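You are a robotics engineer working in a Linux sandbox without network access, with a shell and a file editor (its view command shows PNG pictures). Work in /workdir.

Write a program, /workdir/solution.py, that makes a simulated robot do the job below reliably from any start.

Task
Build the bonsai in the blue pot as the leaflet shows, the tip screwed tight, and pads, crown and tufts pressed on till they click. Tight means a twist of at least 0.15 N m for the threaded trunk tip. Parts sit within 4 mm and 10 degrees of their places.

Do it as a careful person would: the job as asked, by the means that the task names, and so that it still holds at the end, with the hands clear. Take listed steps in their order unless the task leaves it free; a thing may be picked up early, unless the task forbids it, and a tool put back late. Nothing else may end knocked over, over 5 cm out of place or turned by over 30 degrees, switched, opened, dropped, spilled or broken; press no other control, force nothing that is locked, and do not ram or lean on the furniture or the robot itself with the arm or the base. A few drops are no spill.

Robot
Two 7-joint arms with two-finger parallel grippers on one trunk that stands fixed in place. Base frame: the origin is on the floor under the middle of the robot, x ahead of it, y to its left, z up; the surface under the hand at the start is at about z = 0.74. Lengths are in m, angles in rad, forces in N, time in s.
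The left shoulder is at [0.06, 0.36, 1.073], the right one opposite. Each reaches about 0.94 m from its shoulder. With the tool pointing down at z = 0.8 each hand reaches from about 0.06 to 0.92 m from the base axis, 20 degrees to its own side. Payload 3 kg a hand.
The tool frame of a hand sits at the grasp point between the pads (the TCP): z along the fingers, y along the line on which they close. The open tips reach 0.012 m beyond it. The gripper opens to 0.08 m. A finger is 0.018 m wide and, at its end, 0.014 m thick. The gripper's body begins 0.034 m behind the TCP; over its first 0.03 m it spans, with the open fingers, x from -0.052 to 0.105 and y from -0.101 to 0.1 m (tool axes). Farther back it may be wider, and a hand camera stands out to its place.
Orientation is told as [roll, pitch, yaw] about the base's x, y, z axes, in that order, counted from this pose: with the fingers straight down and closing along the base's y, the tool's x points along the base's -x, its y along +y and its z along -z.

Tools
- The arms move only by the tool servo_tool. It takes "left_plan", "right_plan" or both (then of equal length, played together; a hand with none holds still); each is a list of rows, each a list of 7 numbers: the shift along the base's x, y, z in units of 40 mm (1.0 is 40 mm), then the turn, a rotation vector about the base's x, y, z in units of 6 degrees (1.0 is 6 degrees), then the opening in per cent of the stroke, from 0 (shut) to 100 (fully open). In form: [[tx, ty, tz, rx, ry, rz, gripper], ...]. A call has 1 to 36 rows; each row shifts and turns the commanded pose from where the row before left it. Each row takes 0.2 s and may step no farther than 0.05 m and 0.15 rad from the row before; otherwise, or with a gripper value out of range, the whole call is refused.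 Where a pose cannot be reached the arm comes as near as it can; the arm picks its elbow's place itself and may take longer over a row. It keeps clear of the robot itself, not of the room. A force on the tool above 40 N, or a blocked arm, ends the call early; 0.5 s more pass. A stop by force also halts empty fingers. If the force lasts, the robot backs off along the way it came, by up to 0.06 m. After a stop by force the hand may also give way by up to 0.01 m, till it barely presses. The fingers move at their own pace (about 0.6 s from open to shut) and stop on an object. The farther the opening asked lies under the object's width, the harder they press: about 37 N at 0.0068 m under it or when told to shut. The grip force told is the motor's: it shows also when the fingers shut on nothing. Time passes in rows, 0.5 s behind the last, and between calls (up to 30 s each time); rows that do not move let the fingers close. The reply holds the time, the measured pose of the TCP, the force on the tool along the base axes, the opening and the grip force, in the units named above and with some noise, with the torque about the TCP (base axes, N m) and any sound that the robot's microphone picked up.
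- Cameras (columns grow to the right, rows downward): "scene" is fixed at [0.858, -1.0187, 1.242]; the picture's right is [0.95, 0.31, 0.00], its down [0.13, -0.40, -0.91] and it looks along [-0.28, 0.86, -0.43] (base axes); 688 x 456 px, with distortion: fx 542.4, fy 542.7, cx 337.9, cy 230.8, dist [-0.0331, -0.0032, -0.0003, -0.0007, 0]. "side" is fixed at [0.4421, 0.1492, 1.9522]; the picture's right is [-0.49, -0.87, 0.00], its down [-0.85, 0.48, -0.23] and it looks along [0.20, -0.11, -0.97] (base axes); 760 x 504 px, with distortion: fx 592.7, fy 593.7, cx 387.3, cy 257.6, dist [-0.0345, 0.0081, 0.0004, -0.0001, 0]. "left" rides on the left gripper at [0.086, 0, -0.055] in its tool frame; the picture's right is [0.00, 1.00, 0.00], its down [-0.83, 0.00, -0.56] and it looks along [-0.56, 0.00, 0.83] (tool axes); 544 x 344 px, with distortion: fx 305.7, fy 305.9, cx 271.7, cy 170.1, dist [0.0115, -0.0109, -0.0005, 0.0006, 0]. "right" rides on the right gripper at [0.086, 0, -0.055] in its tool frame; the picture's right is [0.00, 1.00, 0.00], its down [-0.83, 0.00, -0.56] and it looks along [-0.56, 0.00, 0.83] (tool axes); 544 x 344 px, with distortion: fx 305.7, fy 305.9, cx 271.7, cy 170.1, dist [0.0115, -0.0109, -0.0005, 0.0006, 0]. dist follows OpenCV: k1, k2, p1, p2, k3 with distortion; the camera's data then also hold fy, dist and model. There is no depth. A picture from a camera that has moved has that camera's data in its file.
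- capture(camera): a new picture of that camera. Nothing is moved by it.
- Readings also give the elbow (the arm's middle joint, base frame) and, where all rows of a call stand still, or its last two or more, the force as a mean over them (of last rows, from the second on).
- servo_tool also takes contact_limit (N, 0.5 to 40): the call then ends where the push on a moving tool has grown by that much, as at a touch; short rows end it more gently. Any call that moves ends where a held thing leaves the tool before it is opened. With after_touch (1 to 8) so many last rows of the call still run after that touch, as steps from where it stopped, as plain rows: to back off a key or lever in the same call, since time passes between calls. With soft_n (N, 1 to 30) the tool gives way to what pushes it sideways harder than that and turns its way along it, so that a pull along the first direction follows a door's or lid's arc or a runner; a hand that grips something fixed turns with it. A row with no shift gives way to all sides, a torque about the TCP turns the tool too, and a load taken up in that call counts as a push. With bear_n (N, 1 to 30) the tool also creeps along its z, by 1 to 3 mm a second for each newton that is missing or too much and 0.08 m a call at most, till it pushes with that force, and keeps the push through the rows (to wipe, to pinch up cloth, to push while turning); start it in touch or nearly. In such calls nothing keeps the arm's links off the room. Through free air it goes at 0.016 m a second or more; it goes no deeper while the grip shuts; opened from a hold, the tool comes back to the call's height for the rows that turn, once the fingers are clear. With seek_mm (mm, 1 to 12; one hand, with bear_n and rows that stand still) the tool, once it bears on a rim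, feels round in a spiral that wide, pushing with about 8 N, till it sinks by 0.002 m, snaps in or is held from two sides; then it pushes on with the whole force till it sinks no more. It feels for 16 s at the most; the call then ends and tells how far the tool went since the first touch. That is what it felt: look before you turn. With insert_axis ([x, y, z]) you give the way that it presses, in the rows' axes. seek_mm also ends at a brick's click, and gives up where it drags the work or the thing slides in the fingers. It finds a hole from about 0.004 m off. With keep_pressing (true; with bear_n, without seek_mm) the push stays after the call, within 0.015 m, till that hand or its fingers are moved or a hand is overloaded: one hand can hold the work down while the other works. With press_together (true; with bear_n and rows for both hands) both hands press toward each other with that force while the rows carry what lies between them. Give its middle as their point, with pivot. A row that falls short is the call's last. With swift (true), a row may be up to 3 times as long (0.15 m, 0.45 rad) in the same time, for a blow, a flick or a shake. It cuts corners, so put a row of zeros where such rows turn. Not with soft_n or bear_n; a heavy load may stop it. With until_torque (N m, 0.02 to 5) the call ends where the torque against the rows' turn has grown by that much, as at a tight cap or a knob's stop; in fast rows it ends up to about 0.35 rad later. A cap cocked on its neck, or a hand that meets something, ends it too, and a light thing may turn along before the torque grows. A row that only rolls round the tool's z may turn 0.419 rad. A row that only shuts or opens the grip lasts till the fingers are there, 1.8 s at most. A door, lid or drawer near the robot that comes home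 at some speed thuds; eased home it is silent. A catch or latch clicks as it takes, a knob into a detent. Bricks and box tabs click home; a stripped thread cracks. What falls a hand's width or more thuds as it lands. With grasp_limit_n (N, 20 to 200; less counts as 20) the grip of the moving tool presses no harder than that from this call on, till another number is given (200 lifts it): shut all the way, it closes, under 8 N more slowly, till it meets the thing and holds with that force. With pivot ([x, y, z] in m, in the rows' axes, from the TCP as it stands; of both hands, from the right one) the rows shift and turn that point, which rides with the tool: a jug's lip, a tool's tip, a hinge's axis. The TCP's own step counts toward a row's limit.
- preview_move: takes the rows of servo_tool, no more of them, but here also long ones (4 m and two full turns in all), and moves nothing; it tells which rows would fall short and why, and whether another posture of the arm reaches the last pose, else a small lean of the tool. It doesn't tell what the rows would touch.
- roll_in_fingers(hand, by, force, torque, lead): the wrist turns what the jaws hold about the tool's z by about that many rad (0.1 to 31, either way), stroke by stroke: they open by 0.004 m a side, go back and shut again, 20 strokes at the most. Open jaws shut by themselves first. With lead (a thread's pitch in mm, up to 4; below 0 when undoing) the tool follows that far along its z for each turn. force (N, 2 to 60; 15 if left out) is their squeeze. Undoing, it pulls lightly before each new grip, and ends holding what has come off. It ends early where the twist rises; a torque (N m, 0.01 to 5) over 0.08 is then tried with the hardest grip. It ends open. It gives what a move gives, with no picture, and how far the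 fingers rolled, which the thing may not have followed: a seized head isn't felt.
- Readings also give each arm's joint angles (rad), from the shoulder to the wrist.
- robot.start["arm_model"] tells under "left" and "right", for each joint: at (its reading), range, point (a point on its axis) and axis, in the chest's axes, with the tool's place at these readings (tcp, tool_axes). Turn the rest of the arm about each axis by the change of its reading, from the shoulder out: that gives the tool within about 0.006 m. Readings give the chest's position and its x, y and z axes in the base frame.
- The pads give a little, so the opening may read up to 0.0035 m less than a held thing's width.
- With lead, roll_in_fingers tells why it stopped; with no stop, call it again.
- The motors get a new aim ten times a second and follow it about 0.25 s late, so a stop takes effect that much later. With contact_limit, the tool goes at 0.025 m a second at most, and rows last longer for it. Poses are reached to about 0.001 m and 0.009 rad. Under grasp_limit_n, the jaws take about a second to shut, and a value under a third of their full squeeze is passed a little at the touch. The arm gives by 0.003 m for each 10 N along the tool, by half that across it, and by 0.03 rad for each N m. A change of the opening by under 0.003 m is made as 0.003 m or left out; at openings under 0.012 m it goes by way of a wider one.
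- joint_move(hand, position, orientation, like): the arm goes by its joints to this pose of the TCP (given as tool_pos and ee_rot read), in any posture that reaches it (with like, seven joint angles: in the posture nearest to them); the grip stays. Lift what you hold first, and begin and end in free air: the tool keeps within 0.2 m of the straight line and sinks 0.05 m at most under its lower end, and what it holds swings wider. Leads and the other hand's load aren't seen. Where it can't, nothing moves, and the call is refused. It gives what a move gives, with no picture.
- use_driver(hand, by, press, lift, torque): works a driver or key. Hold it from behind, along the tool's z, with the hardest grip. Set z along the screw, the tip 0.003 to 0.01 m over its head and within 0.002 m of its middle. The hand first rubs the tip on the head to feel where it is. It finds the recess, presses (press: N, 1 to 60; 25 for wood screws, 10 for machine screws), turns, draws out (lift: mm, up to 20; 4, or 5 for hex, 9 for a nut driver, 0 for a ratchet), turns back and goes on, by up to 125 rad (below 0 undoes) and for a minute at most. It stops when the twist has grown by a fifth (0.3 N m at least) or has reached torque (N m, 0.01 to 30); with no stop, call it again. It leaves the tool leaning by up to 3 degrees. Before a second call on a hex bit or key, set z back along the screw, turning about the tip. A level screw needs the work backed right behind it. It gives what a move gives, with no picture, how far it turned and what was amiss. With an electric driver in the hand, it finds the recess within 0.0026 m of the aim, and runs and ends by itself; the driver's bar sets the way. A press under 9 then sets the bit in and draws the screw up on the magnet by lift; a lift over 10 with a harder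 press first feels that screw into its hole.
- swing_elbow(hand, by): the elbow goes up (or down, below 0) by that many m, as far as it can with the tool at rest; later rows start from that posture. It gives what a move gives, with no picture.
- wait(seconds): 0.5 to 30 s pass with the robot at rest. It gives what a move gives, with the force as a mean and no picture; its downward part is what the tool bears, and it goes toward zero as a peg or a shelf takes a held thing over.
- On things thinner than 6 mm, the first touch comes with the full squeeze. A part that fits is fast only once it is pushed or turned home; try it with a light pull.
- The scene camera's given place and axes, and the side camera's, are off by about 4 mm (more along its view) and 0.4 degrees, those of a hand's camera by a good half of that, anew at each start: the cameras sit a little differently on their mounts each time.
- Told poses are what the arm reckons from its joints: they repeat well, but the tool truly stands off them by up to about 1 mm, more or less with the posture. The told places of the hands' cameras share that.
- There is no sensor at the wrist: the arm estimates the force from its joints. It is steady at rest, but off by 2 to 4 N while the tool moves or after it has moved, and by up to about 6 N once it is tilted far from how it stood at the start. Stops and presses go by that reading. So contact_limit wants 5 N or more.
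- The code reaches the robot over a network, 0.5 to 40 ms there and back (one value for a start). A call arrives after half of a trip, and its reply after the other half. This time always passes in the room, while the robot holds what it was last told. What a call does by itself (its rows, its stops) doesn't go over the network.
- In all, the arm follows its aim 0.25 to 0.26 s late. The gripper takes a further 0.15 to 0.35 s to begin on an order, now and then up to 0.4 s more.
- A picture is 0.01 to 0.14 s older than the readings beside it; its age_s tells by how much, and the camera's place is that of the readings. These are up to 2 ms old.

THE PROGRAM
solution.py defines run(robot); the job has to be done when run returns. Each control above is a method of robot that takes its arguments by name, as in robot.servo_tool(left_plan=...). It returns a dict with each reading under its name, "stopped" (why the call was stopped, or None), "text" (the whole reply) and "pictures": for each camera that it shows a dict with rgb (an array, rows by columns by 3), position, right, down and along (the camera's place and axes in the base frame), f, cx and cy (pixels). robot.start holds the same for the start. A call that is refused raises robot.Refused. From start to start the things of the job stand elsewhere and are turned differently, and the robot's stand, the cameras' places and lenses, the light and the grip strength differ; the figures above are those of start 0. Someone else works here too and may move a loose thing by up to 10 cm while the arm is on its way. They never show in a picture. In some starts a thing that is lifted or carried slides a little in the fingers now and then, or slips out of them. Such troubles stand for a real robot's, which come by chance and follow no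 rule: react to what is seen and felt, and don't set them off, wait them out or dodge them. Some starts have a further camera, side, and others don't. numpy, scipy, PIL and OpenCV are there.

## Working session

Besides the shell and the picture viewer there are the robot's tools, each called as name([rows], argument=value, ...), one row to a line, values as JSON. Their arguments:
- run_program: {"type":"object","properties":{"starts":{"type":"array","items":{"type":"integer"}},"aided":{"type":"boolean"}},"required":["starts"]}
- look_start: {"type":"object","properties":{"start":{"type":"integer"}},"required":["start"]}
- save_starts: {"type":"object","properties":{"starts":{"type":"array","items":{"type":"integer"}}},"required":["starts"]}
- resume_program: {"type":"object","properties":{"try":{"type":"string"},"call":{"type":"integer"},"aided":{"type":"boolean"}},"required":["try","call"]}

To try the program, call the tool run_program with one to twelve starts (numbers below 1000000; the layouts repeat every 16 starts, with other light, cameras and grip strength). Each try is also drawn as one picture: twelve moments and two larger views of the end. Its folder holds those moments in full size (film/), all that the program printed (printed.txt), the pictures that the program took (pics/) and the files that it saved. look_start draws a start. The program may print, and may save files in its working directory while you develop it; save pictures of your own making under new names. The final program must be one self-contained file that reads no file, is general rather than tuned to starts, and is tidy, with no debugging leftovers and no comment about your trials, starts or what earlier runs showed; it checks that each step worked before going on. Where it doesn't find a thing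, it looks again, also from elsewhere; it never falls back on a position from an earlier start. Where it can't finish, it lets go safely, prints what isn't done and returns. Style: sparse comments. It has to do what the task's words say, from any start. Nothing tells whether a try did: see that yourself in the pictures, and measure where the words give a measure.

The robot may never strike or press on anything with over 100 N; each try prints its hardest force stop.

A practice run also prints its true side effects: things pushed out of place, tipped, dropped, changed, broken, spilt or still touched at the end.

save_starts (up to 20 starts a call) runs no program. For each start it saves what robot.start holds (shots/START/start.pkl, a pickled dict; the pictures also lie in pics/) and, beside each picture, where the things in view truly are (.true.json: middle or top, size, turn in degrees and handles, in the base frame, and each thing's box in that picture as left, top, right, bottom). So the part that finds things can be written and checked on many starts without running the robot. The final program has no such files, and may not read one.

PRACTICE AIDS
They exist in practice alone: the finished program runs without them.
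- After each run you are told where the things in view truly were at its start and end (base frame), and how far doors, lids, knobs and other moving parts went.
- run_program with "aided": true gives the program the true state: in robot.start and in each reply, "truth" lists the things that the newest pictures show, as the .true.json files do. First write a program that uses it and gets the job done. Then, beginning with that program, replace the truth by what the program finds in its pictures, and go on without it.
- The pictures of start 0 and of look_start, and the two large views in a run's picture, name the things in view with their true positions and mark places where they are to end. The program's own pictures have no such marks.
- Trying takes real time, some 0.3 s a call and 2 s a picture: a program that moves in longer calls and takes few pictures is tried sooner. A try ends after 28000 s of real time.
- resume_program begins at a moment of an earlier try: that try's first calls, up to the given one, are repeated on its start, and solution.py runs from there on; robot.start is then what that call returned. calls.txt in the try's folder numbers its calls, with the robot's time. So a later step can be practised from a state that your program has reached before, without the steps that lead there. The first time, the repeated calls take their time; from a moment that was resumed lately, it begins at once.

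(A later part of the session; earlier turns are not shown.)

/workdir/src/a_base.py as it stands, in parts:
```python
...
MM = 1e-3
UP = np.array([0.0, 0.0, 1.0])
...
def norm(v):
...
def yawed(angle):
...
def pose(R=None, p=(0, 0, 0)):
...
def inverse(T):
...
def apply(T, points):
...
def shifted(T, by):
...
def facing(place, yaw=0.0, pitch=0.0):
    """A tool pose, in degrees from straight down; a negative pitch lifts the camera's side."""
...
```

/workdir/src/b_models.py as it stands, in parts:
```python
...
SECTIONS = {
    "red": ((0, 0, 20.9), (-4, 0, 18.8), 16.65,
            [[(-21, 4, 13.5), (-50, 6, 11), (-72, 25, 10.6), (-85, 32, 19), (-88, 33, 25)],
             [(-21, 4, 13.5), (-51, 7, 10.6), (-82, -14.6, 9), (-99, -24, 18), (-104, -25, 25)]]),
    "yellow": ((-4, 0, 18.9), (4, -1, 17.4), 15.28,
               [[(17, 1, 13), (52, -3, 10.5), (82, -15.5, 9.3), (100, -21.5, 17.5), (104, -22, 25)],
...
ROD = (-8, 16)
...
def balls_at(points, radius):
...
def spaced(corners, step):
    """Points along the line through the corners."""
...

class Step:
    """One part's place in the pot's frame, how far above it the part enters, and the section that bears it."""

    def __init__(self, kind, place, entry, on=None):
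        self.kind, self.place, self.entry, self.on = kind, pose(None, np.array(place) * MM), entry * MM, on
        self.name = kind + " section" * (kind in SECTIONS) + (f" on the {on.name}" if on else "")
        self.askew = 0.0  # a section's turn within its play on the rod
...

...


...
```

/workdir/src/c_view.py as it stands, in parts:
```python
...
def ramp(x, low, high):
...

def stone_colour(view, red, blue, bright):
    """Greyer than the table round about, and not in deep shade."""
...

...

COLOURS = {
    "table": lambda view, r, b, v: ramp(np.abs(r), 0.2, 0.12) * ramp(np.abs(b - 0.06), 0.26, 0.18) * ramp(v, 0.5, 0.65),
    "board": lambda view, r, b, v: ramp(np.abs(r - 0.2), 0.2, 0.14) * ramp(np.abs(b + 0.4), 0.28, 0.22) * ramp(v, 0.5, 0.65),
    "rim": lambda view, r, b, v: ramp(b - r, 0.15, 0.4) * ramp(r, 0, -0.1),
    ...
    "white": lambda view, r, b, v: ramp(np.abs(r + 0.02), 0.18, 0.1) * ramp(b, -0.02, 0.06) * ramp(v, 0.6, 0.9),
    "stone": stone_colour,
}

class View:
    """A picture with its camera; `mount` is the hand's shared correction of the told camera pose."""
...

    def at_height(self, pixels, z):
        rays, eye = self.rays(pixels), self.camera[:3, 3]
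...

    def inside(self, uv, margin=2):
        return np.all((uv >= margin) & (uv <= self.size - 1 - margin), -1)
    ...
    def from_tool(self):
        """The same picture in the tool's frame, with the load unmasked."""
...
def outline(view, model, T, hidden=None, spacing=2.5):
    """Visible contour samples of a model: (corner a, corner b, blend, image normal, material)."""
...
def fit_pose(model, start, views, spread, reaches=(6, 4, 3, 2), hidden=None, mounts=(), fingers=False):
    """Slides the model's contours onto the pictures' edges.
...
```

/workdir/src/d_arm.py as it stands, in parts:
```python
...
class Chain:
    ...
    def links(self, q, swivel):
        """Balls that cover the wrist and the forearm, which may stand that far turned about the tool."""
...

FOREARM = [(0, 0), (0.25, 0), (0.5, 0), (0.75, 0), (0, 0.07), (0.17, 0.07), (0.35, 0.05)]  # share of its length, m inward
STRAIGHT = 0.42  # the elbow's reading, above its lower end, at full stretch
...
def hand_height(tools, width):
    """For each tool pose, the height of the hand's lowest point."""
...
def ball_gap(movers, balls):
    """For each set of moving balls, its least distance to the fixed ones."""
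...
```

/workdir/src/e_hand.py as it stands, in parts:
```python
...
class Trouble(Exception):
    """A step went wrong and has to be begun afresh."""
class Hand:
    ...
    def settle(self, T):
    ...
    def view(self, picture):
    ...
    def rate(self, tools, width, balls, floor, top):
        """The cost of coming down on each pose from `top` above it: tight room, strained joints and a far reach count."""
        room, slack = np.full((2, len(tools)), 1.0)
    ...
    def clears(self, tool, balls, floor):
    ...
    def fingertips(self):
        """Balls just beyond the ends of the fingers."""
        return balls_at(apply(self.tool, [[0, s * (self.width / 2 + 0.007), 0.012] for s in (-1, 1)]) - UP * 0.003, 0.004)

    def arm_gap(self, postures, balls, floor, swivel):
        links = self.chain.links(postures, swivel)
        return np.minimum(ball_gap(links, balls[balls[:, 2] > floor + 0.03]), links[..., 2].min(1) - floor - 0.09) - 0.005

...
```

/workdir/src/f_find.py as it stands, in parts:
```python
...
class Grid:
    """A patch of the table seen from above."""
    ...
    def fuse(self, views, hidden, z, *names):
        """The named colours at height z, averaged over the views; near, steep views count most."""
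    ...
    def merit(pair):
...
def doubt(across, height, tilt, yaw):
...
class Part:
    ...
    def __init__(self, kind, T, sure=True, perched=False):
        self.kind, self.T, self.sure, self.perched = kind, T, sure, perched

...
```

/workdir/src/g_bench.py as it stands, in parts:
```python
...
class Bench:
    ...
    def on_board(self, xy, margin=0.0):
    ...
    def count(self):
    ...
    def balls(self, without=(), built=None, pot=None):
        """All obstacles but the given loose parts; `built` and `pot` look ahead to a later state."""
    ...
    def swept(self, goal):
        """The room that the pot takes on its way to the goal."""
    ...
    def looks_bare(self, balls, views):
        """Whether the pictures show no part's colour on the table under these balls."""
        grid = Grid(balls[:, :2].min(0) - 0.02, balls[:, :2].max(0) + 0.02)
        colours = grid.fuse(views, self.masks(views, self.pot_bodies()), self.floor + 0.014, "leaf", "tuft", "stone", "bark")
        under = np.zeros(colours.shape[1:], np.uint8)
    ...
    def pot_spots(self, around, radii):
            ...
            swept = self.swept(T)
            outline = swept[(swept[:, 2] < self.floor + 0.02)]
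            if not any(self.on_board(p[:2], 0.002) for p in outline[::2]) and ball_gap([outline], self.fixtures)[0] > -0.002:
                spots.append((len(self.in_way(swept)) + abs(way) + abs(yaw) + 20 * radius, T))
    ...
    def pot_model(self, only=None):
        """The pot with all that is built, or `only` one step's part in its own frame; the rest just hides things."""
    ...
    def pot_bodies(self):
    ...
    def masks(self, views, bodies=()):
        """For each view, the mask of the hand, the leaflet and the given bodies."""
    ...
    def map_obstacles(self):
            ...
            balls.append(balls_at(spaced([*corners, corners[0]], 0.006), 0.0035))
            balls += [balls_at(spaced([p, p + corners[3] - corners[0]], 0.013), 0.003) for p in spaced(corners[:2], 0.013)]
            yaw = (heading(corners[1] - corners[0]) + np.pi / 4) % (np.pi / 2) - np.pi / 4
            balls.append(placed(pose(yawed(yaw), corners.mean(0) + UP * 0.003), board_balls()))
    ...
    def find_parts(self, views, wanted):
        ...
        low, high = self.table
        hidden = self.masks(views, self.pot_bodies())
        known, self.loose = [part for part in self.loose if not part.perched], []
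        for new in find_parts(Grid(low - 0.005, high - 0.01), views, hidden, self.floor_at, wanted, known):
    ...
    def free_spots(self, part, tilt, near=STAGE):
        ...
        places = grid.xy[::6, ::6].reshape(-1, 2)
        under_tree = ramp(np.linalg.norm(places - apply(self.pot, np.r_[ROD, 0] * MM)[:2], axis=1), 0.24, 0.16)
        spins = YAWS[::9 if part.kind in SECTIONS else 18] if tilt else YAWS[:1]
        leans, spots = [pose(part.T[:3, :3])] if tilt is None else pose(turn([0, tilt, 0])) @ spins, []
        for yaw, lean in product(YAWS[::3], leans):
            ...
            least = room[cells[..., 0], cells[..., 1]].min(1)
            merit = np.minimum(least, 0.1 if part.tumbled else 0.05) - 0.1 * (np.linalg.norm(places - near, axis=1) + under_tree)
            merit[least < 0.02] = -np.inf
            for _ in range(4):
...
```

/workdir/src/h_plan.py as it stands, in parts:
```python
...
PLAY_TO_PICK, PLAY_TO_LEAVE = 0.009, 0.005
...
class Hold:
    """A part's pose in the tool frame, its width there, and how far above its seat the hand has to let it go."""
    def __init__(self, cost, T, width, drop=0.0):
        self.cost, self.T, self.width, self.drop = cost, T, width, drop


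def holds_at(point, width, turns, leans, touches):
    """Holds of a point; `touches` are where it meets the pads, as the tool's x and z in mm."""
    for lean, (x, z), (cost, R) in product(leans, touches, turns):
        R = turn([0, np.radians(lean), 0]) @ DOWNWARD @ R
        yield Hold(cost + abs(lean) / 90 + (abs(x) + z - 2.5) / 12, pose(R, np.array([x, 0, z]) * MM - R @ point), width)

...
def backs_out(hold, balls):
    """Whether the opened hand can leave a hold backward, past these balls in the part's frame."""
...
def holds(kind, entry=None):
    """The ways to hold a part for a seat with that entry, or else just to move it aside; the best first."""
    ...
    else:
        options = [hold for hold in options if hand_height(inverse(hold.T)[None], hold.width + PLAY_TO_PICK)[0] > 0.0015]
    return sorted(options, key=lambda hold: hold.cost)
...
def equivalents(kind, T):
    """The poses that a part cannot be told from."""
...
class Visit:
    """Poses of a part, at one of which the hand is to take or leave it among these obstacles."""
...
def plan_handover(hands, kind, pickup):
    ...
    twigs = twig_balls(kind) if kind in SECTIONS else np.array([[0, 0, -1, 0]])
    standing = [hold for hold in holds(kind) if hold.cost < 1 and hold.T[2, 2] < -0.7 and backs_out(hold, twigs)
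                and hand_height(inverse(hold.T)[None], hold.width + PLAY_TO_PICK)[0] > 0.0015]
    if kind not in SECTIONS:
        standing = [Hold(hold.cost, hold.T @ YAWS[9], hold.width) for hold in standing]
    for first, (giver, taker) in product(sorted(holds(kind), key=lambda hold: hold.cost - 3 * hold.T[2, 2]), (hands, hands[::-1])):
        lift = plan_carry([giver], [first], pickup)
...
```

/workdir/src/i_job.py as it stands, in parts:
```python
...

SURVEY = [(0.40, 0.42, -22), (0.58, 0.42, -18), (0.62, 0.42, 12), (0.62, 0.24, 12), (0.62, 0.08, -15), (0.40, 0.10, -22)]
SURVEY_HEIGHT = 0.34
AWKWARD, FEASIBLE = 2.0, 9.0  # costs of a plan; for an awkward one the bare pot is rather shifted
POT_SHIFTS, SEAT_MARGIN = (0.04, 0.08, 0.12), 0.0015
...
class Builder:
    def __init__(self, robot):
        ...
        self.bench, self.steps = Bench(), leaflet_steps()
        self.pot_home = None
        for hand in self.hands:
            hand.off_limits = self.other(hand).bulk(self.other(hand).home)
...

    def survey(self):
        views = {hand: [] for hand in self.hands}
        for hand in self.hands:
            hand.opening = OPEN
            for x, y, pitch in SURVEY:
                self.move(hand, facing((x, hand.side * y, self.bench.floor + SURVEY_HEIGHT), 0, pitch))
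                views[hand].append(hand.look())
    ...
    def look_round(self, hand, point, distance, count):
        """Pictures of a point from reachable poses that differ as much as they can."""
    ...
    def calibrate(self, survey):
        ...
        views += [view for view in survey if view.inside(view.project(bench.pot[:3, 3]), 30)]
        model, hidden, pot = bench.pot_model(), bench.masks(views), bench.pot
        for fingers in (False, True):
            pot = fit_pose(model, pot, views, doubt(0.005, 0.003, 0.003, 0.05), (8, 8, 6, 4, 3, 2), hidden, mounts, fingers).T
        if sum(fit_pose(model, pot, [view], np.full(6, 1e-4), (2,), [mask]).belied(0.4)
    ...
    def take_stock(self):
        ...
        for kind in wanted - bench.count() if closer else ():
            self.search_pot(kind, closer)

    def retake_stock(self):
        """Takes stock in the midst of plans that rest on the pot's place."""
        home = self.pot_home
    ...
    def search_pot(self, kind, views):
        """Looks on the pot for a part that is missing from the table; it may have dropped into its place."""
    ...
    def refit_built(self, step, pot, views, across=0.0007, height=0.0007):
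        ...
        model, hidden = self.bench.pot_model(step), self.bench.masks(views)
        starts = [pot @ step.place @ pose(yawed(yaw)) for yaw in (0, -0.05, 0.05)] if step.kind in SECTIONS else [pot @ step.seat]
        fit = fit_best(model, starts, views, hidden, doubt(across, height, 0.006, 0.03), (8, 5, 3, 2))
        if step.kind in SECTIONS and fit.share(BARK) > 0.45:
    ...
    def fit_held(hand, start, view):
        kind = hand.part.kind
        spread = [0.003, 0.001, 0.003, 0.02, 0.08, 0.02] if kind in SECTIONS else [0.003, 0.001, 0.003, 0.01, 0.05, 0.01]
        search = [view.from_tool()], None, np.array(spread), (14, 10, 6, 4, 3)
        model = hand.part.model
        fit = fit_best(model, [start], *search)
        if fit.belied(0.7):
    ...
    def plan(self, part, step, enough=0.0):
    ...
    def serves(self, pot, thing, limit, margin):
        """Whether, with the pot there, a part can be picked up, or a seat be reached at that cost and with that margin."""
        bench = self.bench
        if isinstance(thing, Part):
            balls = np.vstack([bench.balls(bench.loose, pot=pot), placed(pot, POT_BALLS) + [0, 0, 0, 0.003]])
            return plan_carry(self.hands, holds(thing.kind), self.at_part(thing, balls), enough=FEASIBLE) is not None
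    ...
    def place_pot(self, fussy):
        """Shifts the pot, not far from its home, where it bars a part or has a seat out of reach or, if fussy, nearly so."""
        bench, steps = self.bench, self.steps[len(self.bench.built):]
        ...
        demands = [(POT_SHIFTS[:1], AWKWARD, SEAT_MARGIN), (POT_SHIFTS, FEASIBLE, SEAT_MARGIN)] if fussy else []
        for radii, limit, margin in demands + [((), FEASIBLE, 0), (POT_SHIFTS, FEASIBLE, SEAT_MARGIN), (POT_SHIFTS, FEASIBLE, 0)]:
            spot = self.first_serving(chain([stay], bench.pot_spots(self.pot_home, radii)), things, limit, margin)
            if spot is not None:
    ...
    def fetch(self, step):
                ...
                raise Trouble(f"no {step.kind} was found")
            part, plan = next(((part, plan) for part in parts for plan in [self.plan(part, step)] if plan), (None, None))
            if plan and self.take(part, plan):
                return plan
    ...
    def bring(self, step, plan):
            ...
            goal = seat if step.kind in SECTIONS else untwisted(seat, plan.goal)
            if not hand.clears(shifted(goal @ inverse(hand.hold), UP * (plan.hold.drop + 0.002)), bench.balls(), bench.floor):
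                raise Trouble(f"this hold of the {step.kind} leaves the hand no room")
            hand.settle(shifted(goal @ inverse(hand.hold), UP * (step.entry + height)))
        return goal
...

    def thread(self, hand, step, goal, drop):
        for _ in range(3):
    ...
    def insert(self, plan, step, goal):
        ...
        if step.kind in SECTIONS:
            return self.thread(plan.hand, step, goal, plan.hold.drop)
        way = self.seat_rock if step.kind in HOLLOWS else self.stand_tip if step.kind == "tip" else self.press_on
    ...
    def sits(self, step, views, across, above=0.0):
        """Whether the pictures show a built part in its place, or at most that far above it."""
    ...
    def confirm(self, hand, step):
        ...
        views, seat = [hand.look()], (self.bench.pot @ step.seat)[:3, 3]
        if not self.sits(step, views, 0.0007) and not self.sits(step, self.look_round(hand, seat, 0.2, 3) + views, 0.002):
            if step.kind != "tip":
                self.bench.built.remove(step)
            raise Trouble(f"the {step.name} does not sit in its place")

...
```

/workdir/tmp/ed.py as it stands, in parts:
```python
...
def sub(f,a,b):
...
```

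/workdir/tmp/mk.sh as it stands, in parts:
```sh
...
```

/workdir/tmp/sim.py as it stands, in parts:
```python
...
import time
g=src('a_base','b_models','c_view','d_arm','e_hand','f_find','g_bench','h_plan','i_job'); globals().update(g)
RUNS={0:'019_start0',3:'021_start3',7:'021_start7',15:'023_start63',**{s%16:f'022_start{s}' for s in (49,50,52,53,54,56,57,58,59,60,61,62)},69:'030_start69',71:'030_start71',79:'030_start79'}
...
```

```bash
cd /workdir/tmp; python3 - <<'E'
from ed import *
sub('c_view','''    "board": lambda view, r, b, v: ramp(np.abs(r - 0.2), 0.2, 0.14) * ramp(np.abs(b + 0.4), 0.28, 0.22) * ramp(v, 0.5, 0.65),''',
'''    "board": lambda view, r, b, v: ramp(abs(r - 0.2), 0.2, 0.14) * ramp(abs(b + 0.4), 0.28, 0.22) * ramp(v, 0.5, 0.65),''')
import re
s=open('../src/c_view.py').read(); a=s.index('COLOURS = {'); b=s.index('class View:')
s=s[:a]+s[a:b].replace('np.abs(','abs(')+s[b:]; open('../src/c_view.py','w').write(s)
sub('c_view','COLOURS = {','# How well pixels have a colour, from their redness, blueness and brightness.\nCOLOURS = {')
cut('c_view','    def at_height(','    def inside(','')
sub('c_view','def stone_colour(view, red','def stone_colour(red')
sub('c_view','"stone": stone_colour,','"stone": lambda view, r, b, v: stone_colour(r, b, v),')
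sub('d_arm','''FOREARM = [(0, 0), (0.25, 0), (0.5, 0), (0.75, 0), (0, 0.07), (0.17, 0.07), (0.35, 0.05)]  # share of its length, m inward''',
'''# Points in the forearm, as shares of its length and m inward.
FOREARM = [(0, 0), (0.25, 0), (0.5, 0), (0.75, 0), (0, 0.07), (0.17, 0.07), (0.35, 0.05)]''')
sub('e_hand','''The cost of coming down on each pose from `top` above it: tight room, strained joints and a far reach count.''','''The cost of coming down on each pose from `top` above: tight room, strained joints and far reach count.''')
sub('e_hand','''        return balls_at(apply(self.tool, [[0, s * (self.width / 2 + 0.007), 0.012] for s in (-1, 1)]) - UP * 0.003, 0.004)''',
'''        ends = apply(self.tool, [[0, s * (self.width / 2 + 0.007), 0.012] for s in (-1, 1)])
        return balls_at(ends - UP * 0.003, 0.004)''')
sub('e_hand','''        links = self.chain.links(postures, swivel)
        return np.minimum(ball_gap(links, balls[balls[:, 2] > floor + 0.03]), links[..., 2].min(1) - floor - 0.09) - 0.005''',
'''        links, tall = self.chain.links(postures, swivel), balls[balls[:, 2] > floor + 0.03]
        return np.minimum(ball_gap(links, tall), links[..., 2].min(1) - floor - 0.09) - 0.005''')
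sub('g_bench','''        grid = Grid(balls[:, :2].min(0) - 0.02, balls[:, :2].max(0) + 0.02)
        colours = grid.fuse(views, self.masks(views, self.pot_bodies()), self.floor + 0.014, "leaf", "tuft", "stone", "bark")''',
'''        grid, hidden = Grid(balls[:, :2].min(0) - 0.02, balls[:, :2].max(0) + 0.02), self.masks(views, self.pot_bodies())
        colours = grid.fuse(views, hidden, self.floor + 0.014, "leaf", "tuft", "stone", "bark")''') if 0 else sub('g_bench','''        colours = grid.fuse(views, self.masks(views, self.pot_bodies()), self.floor + 0.014, "leaf", "tuft", "stone", "bark")''',
'''        hidden = self.masks(views, self.pot_bodies())
        colours = grid.fuse(views, hidden, self.floor + 0.014, "leaf", "tuft", "stone", "bark")''')
sub('g_bench','''            outline = swept[(swept[:, 2] < self.floor + 0.02)]
            if not any(self.on_board(p[:2], 0.002) for p in outline[::2]) and ball_gap([outline], self.fixtures)[0] > -0.002:''',
'''            base = swept[swept[:, 2] < self.floor + 0.02]
            if not any(self.on_board(p[:2], 0.002) for p in base[::2]) and ball_gap([base], self.fixtures)[0] > -0.002:''')
sub('g_bench','''            balls += [balls_at(spaced([p, p + corners[3] - corners[0]], 0.013), 0.003) for p in spaced(corners[:2], 0.013)]''',
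'''            balls += [balls_at(spaced([p, p + corners[3] - corners[0]], 0.013), 0.003)
                      for p in spaced(corners[:2], 0.013)]''')
sub('g_bench','''        under_tree = ramp(np.linalg.norm(places - apply(self.pot, np.r_[ROD, 0] * MM)[:2], axis=1), 0.24, 0.16)
''','''        under_tree = ramp(np.linalg.norm(places - apply(self.pot, np.r_[ROD, 0] * MM)[:2], axis=1), 0.24, 0.16)
        bother = 0.1 * (np.linalg.norm(places - near, axis=1) + under_tree)
''')
sub('g_bench',''' - 0.1 * (np.linalg.norm(places - near, axis=1) + under_tree)
            merit[''',''' - bother
            merit[''')
sub('h_plan','''        yield Hold(cost + abs(lean) / 90 + (abs(x) + z - 2.5) / 12, pose(R, np.array([x, 0, z]) * MM - R @ point), width)''',
'''        cost += abs(lean) / 90 + (abs(x) + z - 2.5) / 12
        yield Hold(cost, pose(R, np.array([x, 0, z]) * MM - R @ point), width)''')
sub('h_plan','''        options = [hold for hold in options if hand_height(inverse(hold.T)[None], hold.width + PLAY_TO_PICK)[0] > 0.0015]''',
'''        options = [hold for hold in options if hold.clears_foot()]''')
sub('h_plan','''        self.cost, self.T, self.width, self.drop = cost, T, width, drop
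''','''        self.cost, self.T, self.width, self.drop = cost, T, width, drop

    def clears_foot(self):
        """Whether the whole hand keeps above the part's underside."""
        return hand_height(inverse(self.T)[None], self.width + PLAY_TO_PICK)[0] > 0.0015
''')
sub('h_plan','''    standing = [hold for hold in holds(kind) if hold.cost < 1 and hold.T[2, 2] < -0.7 and backs_out(hold, twigs)
                and hand_height(inverse(hold.T)[None], hold.width + PLAY_TO_PICK)[0] > 0.0015]''',
'''    standing = [hold for hold in holds(kind)
                if hold.cost < 1 and hold.T[2, 2] < -0.7 and backs_out(hold, twigs) and hold.clears_foot()]''')
sub('h_plan','''    for first, (giver, taker) in product(sorted(holds(kind), key=lambda hold: hold.cost - 3 * hold.T[2, 2]), (hands, hands[::-1])):''',
'''    from_below = sorted(holds(kind), key=lambda hold: hold.cost - 3 * hold.T[2, 2])
    for first, (giver, taker) in product(from_below, (hands, hands[::-1])):''')
sub('i_job','''SURVEY = [(0.40, 0.42, -22), (0.58, 0.42, -18), (0.62, 0.42, 12), (0.62, 0.24, 12), (0.62, 0.08, -15), (0.40, 0.10, -22)]''',
'''# Where the left hand looks over the table from, as x, y and pitch; the right one mirrors it.
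SURVEY = [(0.4, 0.42, -22), (0.58, 0.42, -18), (0.62, 0.42, 12), (0.62, 0.24, 12), (0.62, 0.08, -15), (0.4, 0.1, -22)]''')
sub('i_job','''        model, hidden, pot = bench.pot_model(), bench.masks(views), bench.pot
        for fingers in (False, True):
            pot = fit_pose(model, pot, views, doubt(0.005, 0.003, 0.003, 0.05), (8, 8, 6, 4, 3, 2), hidden, mounts, fingers).T''',
'''        model, hidden, pot, spread = bench.pot_model(), bench.masks(views), bench.pot, doubt(0.005, 0.003, 0.003, 0.05)
        for fingers in (False, True):
            pot = fit_pose(model, pot, views, spread, (8, 8, 6, 4, 3, 2), hidden, mounts, fingers).T''')
sub('i_job','''        starts = [pot @ step.place @ pose(yawed(yaw)) for yaw in (0, -0.05, 0.05)] if step.kind in SECTIONS else [pot @ step.seat]
''','''        starts = [pot @ step.seat]
        if step.kind in SECTIONS:
            starts = [pot @ step.place @ pose(yawed(yaw)) for yaw in (0, -0.05, 0.05)]
''')
sub('i_job','''        kind = hand.part.kind
        spread = [0.003, 0.001, 0.003, 0.02, 0.08, 0.02] if kind in SECTIONS else [0.003, 0.001, 0.003, 0.01, 0.05, 0.01]
        search = [view.from_tool()], None, np.array(spread), (14, 10, 6, 4, 3)
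        model = hand.part.model
''','''        kind, model = hand.part.kind, hand.part.model
        spread = np.r_[0.003, 0.001, 0.003, (0.02, 0.08, 0.02) if kind in SECTIONS else (0.01, 0.05, 0.01)]
        search = [view.from_tool()], None, spread, (14, 10, 6, 4, 3)
''')
sub('i_job','''Whether, with the pot there, a part can be picked up, or a seat be reached at that cost and with that margin.''','''Whether, with the pot there, a part can be picked up, or a seat be reached within that cost and margin.''')
sub('i_job','''Shifts the pot, not far from its home, where it bars a part or has a seat out of reach or, if fussy, nearly so.''','''Shifts the pot a little where it bars a part or has a seat out of reach or, if fussy, nearly so.''')
sub('i_job','''        for radii, limit, margin in demands + [((), FEASIBLE, 0), (POT_SHIFTS, FEASIBLE, SEAT_MARGIN), (POT_SHIFTS, FEASIBLE, 0)]:
''','''        demands += [((), FEASIBLE, 0), (POT_SHIFTS, FEASIBLE, SEAT_MARGIN), (POT_SHIFTS, FEASIBLE, 0)]
        for radii, limit, margin in demands:
''')
sub('i_job','''            part, plan = next(((part, plan) for part in parts for plan in [self.plan(part, step)] if plan), (None, None))
''','''            for part in parts:
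                if plan := self.plan(part, step):
                    break
''')
sub('i_job','''            if not hand.clears(shifted(goal @ inverse(hand.hold), UP * (plan.hold.drop + 0.002)), bench.balls(), bench.floor):
                raise Trouble(f"this hold of the {step.kind} leaves the hand no room")
            hand.settle(shifted(goal @ inverse(hand.hold), UP * (step.entry + height)))''','''            tool = goal @ inverse(hand.hold)
            if not hand.clears(shifted(tool, UP * (plan.hold.drop + 0.002)), bench.balls(), bench.floor):
                raise Trouble(f"this hold of the {step.kind} leaves the hand no room")
            hand.settle(shifted(tool, UP * (step.entry + height)))''')
sub('i_job','''        bench = self.bench
        visit = Visit(equivalents(step.kind, bench.pot @ step.seat), bench.balls(built=bench.built[:-1]), bench.floor, 0)
''','''        bench, seats = self.bench, equivalents(step.kind, self.bench.pot @ step.seat)
        visit = Visit(seats, bench.balls(built=bench.built[:-1]), bench.floor, play=0)
''')
sub('i_job','''        if not self.sits(step, views, 0.0007) and not self.sits(step, self.look_round(hand, seat, 0.2, 3) + views, 0.002):
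            if step.kind != "tip":
                self.bench.built.remove(step)
            raise Trouble(f"the {step.name} does not sit in its place")''','''        if self.sits(step, views, 0.0007) or self.sits(step, self.look_round(hand, seat, 0.2, 3) + views, 0.002):
            return
        if step.kind != "tip":
            self.bench.built.remove(step)
        raise Trouble(f"the {step.name} does not sit in its place")''')
sub('i_job','''    def thread(self, hand, step, goal, drop):''','''    def thread(self, hand, goal, drop):''')
sub('i_job','''self.thread(plan.hand, step, goal, plan.hold.drop)''','''self.thread(plan.hand, goal, plan.hold.drop)''')
# looks again from elsewhere
sub('i_job','''        self.pot_home = None
''','''        self.pot_home, self.vain_searches = None, 0
''')
sub('i_job','''    def survey(self):
        views = {hand: [] for hand in self.hands}
''','''    def survey(self):
        """Pictures of the whole table; after each search in vain they are taken from elsewhere."""
        views, aside = {hand: [] for hand in self.hands}, yawed(2.4 * self.vain_searches)[:, 0] * 0.04
        aside *= self.vain_searches > 0
        self.vain_searches += 1
''')
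sub('i_job','''facing((x, hand.side * y, self.bench.floor + SURVEY_HEIGHT), 0, pitch))''','''facing(aside + (x, hand.side * y, self.bench.floor + SURVEY_HEIGHT), 0, pitch))''')
sub('i_job','''            self.search_pot(kind, closer)
''','''            self.search_pot(kind, closer)
        if len(bench.loose) + len(bench.built) >= len(self.steps):
            self.vain_searches = 0
''')
E
cd ..; bash tmp/mk.sh; awk 'length>120{print FILENAME":"FNR": "$0}' src/*.py; grep -n 'kind}' src/*.py | cut -c1-150
```

```text
2459 solution.py
src/e_hand.py:50:            raise Trouble(f"the {self.part.kind} slipped out")
src/i_job.py:144:            raise Trouble(f"the {part.kind} is not where it was")
src/i_job.py:186:            raise Trouble(f"the {kind} has shifted in the fingers")
src/i_job.py:257:            raise Trouble(f"the fingers met something beside the {part.kind}")
src/i_job.py:262:            raise Trouble(f"the grip missed the {part.kind}")
src/i_job.py:295:            raise Trouble(f"no spot to lay the {part.kind} down")
src/i_job.py:309:                raise Trouble(f"the hands met beside the {part.kind}")
src/i_job.py:313:                raise Trouble(f"the second hand missed the {part.kind}")
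src/i_job.py:463:                raise Trouble(f"no {step.kind} was found")
src/i_job.py:472:        raise Trouble(f"no grasp takes the {step.kind} to its place")
src/i_job.py:487:                raise Trouble(f"this hold of the {step.kind} leaves the hand no room")
src/i_job.py:511:                raise Trouble(f"the {step.kind} has turned in the fingers")
src/i_job.py:520:            raise Trouble(f"something is in the way of the {step.kind}")
```

```bash
cd /workdir/tmp; python3 - <<'E'
from ed import *
import re
sub('b_models','''class Step:''','''def name_of(kind):
    return kind + " section" * (kind in SECTIONS)


class Step:''')
sub('b_models','''kind + " section" * (kind in SECTIONS) + (f" on''','''name_of(kind) + (f" on''')
sub('f_find','''        self.kind, self.T, self.sure, self.perched = kind, T, sure, perched''','''        self.kind, self.name, self.T, self.sure, self.perched = kind, name_of(kind), T, sure, perched''')
for f in ('e_hand','i_job'):
    s=open(f'../src/{f}.py').read()
    s=s.replace('part.kind}','part.name}').replace('the {kind} has shifted','the {hand.part.name} has shifted')
    s=s.replace('no {step.kind} was found','no {name_of(step.kind)} was found').replace('takes the {step.kind} to','takes the {name_of(step.kind)} to').replace('hold of the {step.kind}','hold of the {hand.part.name}')
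    open(f'../src/{f}.py','w').write(s)
E
cd ..; bash tmp/mk.sh tmp/dev.py; awk 'length>120{print FILENAME":"FNR": "$0}' src/*.py; cd tmp; timeout 500 python3 sim.py 0 2>&1 | tail -3 | cut -c1-600; rm -rf ../src_bak11; cp -r ../src ../src_bak11
```

```text
2624 solution.py
0 117s [pad [583. -93.]->[ 700. -298.] 0.2] [medium rock [598. -25.]->[520.  77.] 0.1] [POT [-69. -40.] 0] (57s) [red [876. 217.]->[550. 452.] 1.2] (70s) larR0.6 medR0.9 smaR1.3 tufR1.2 tufL2.6 redL2.0 yelL1.8 bluL1.3 whiL0.9 oraL0.4 tipL2.4 padR0.7 padR0.6 padR0.3 padR0.3 padR0.3 padR0.3 padR0.2 padR0.2 croR0.7
```

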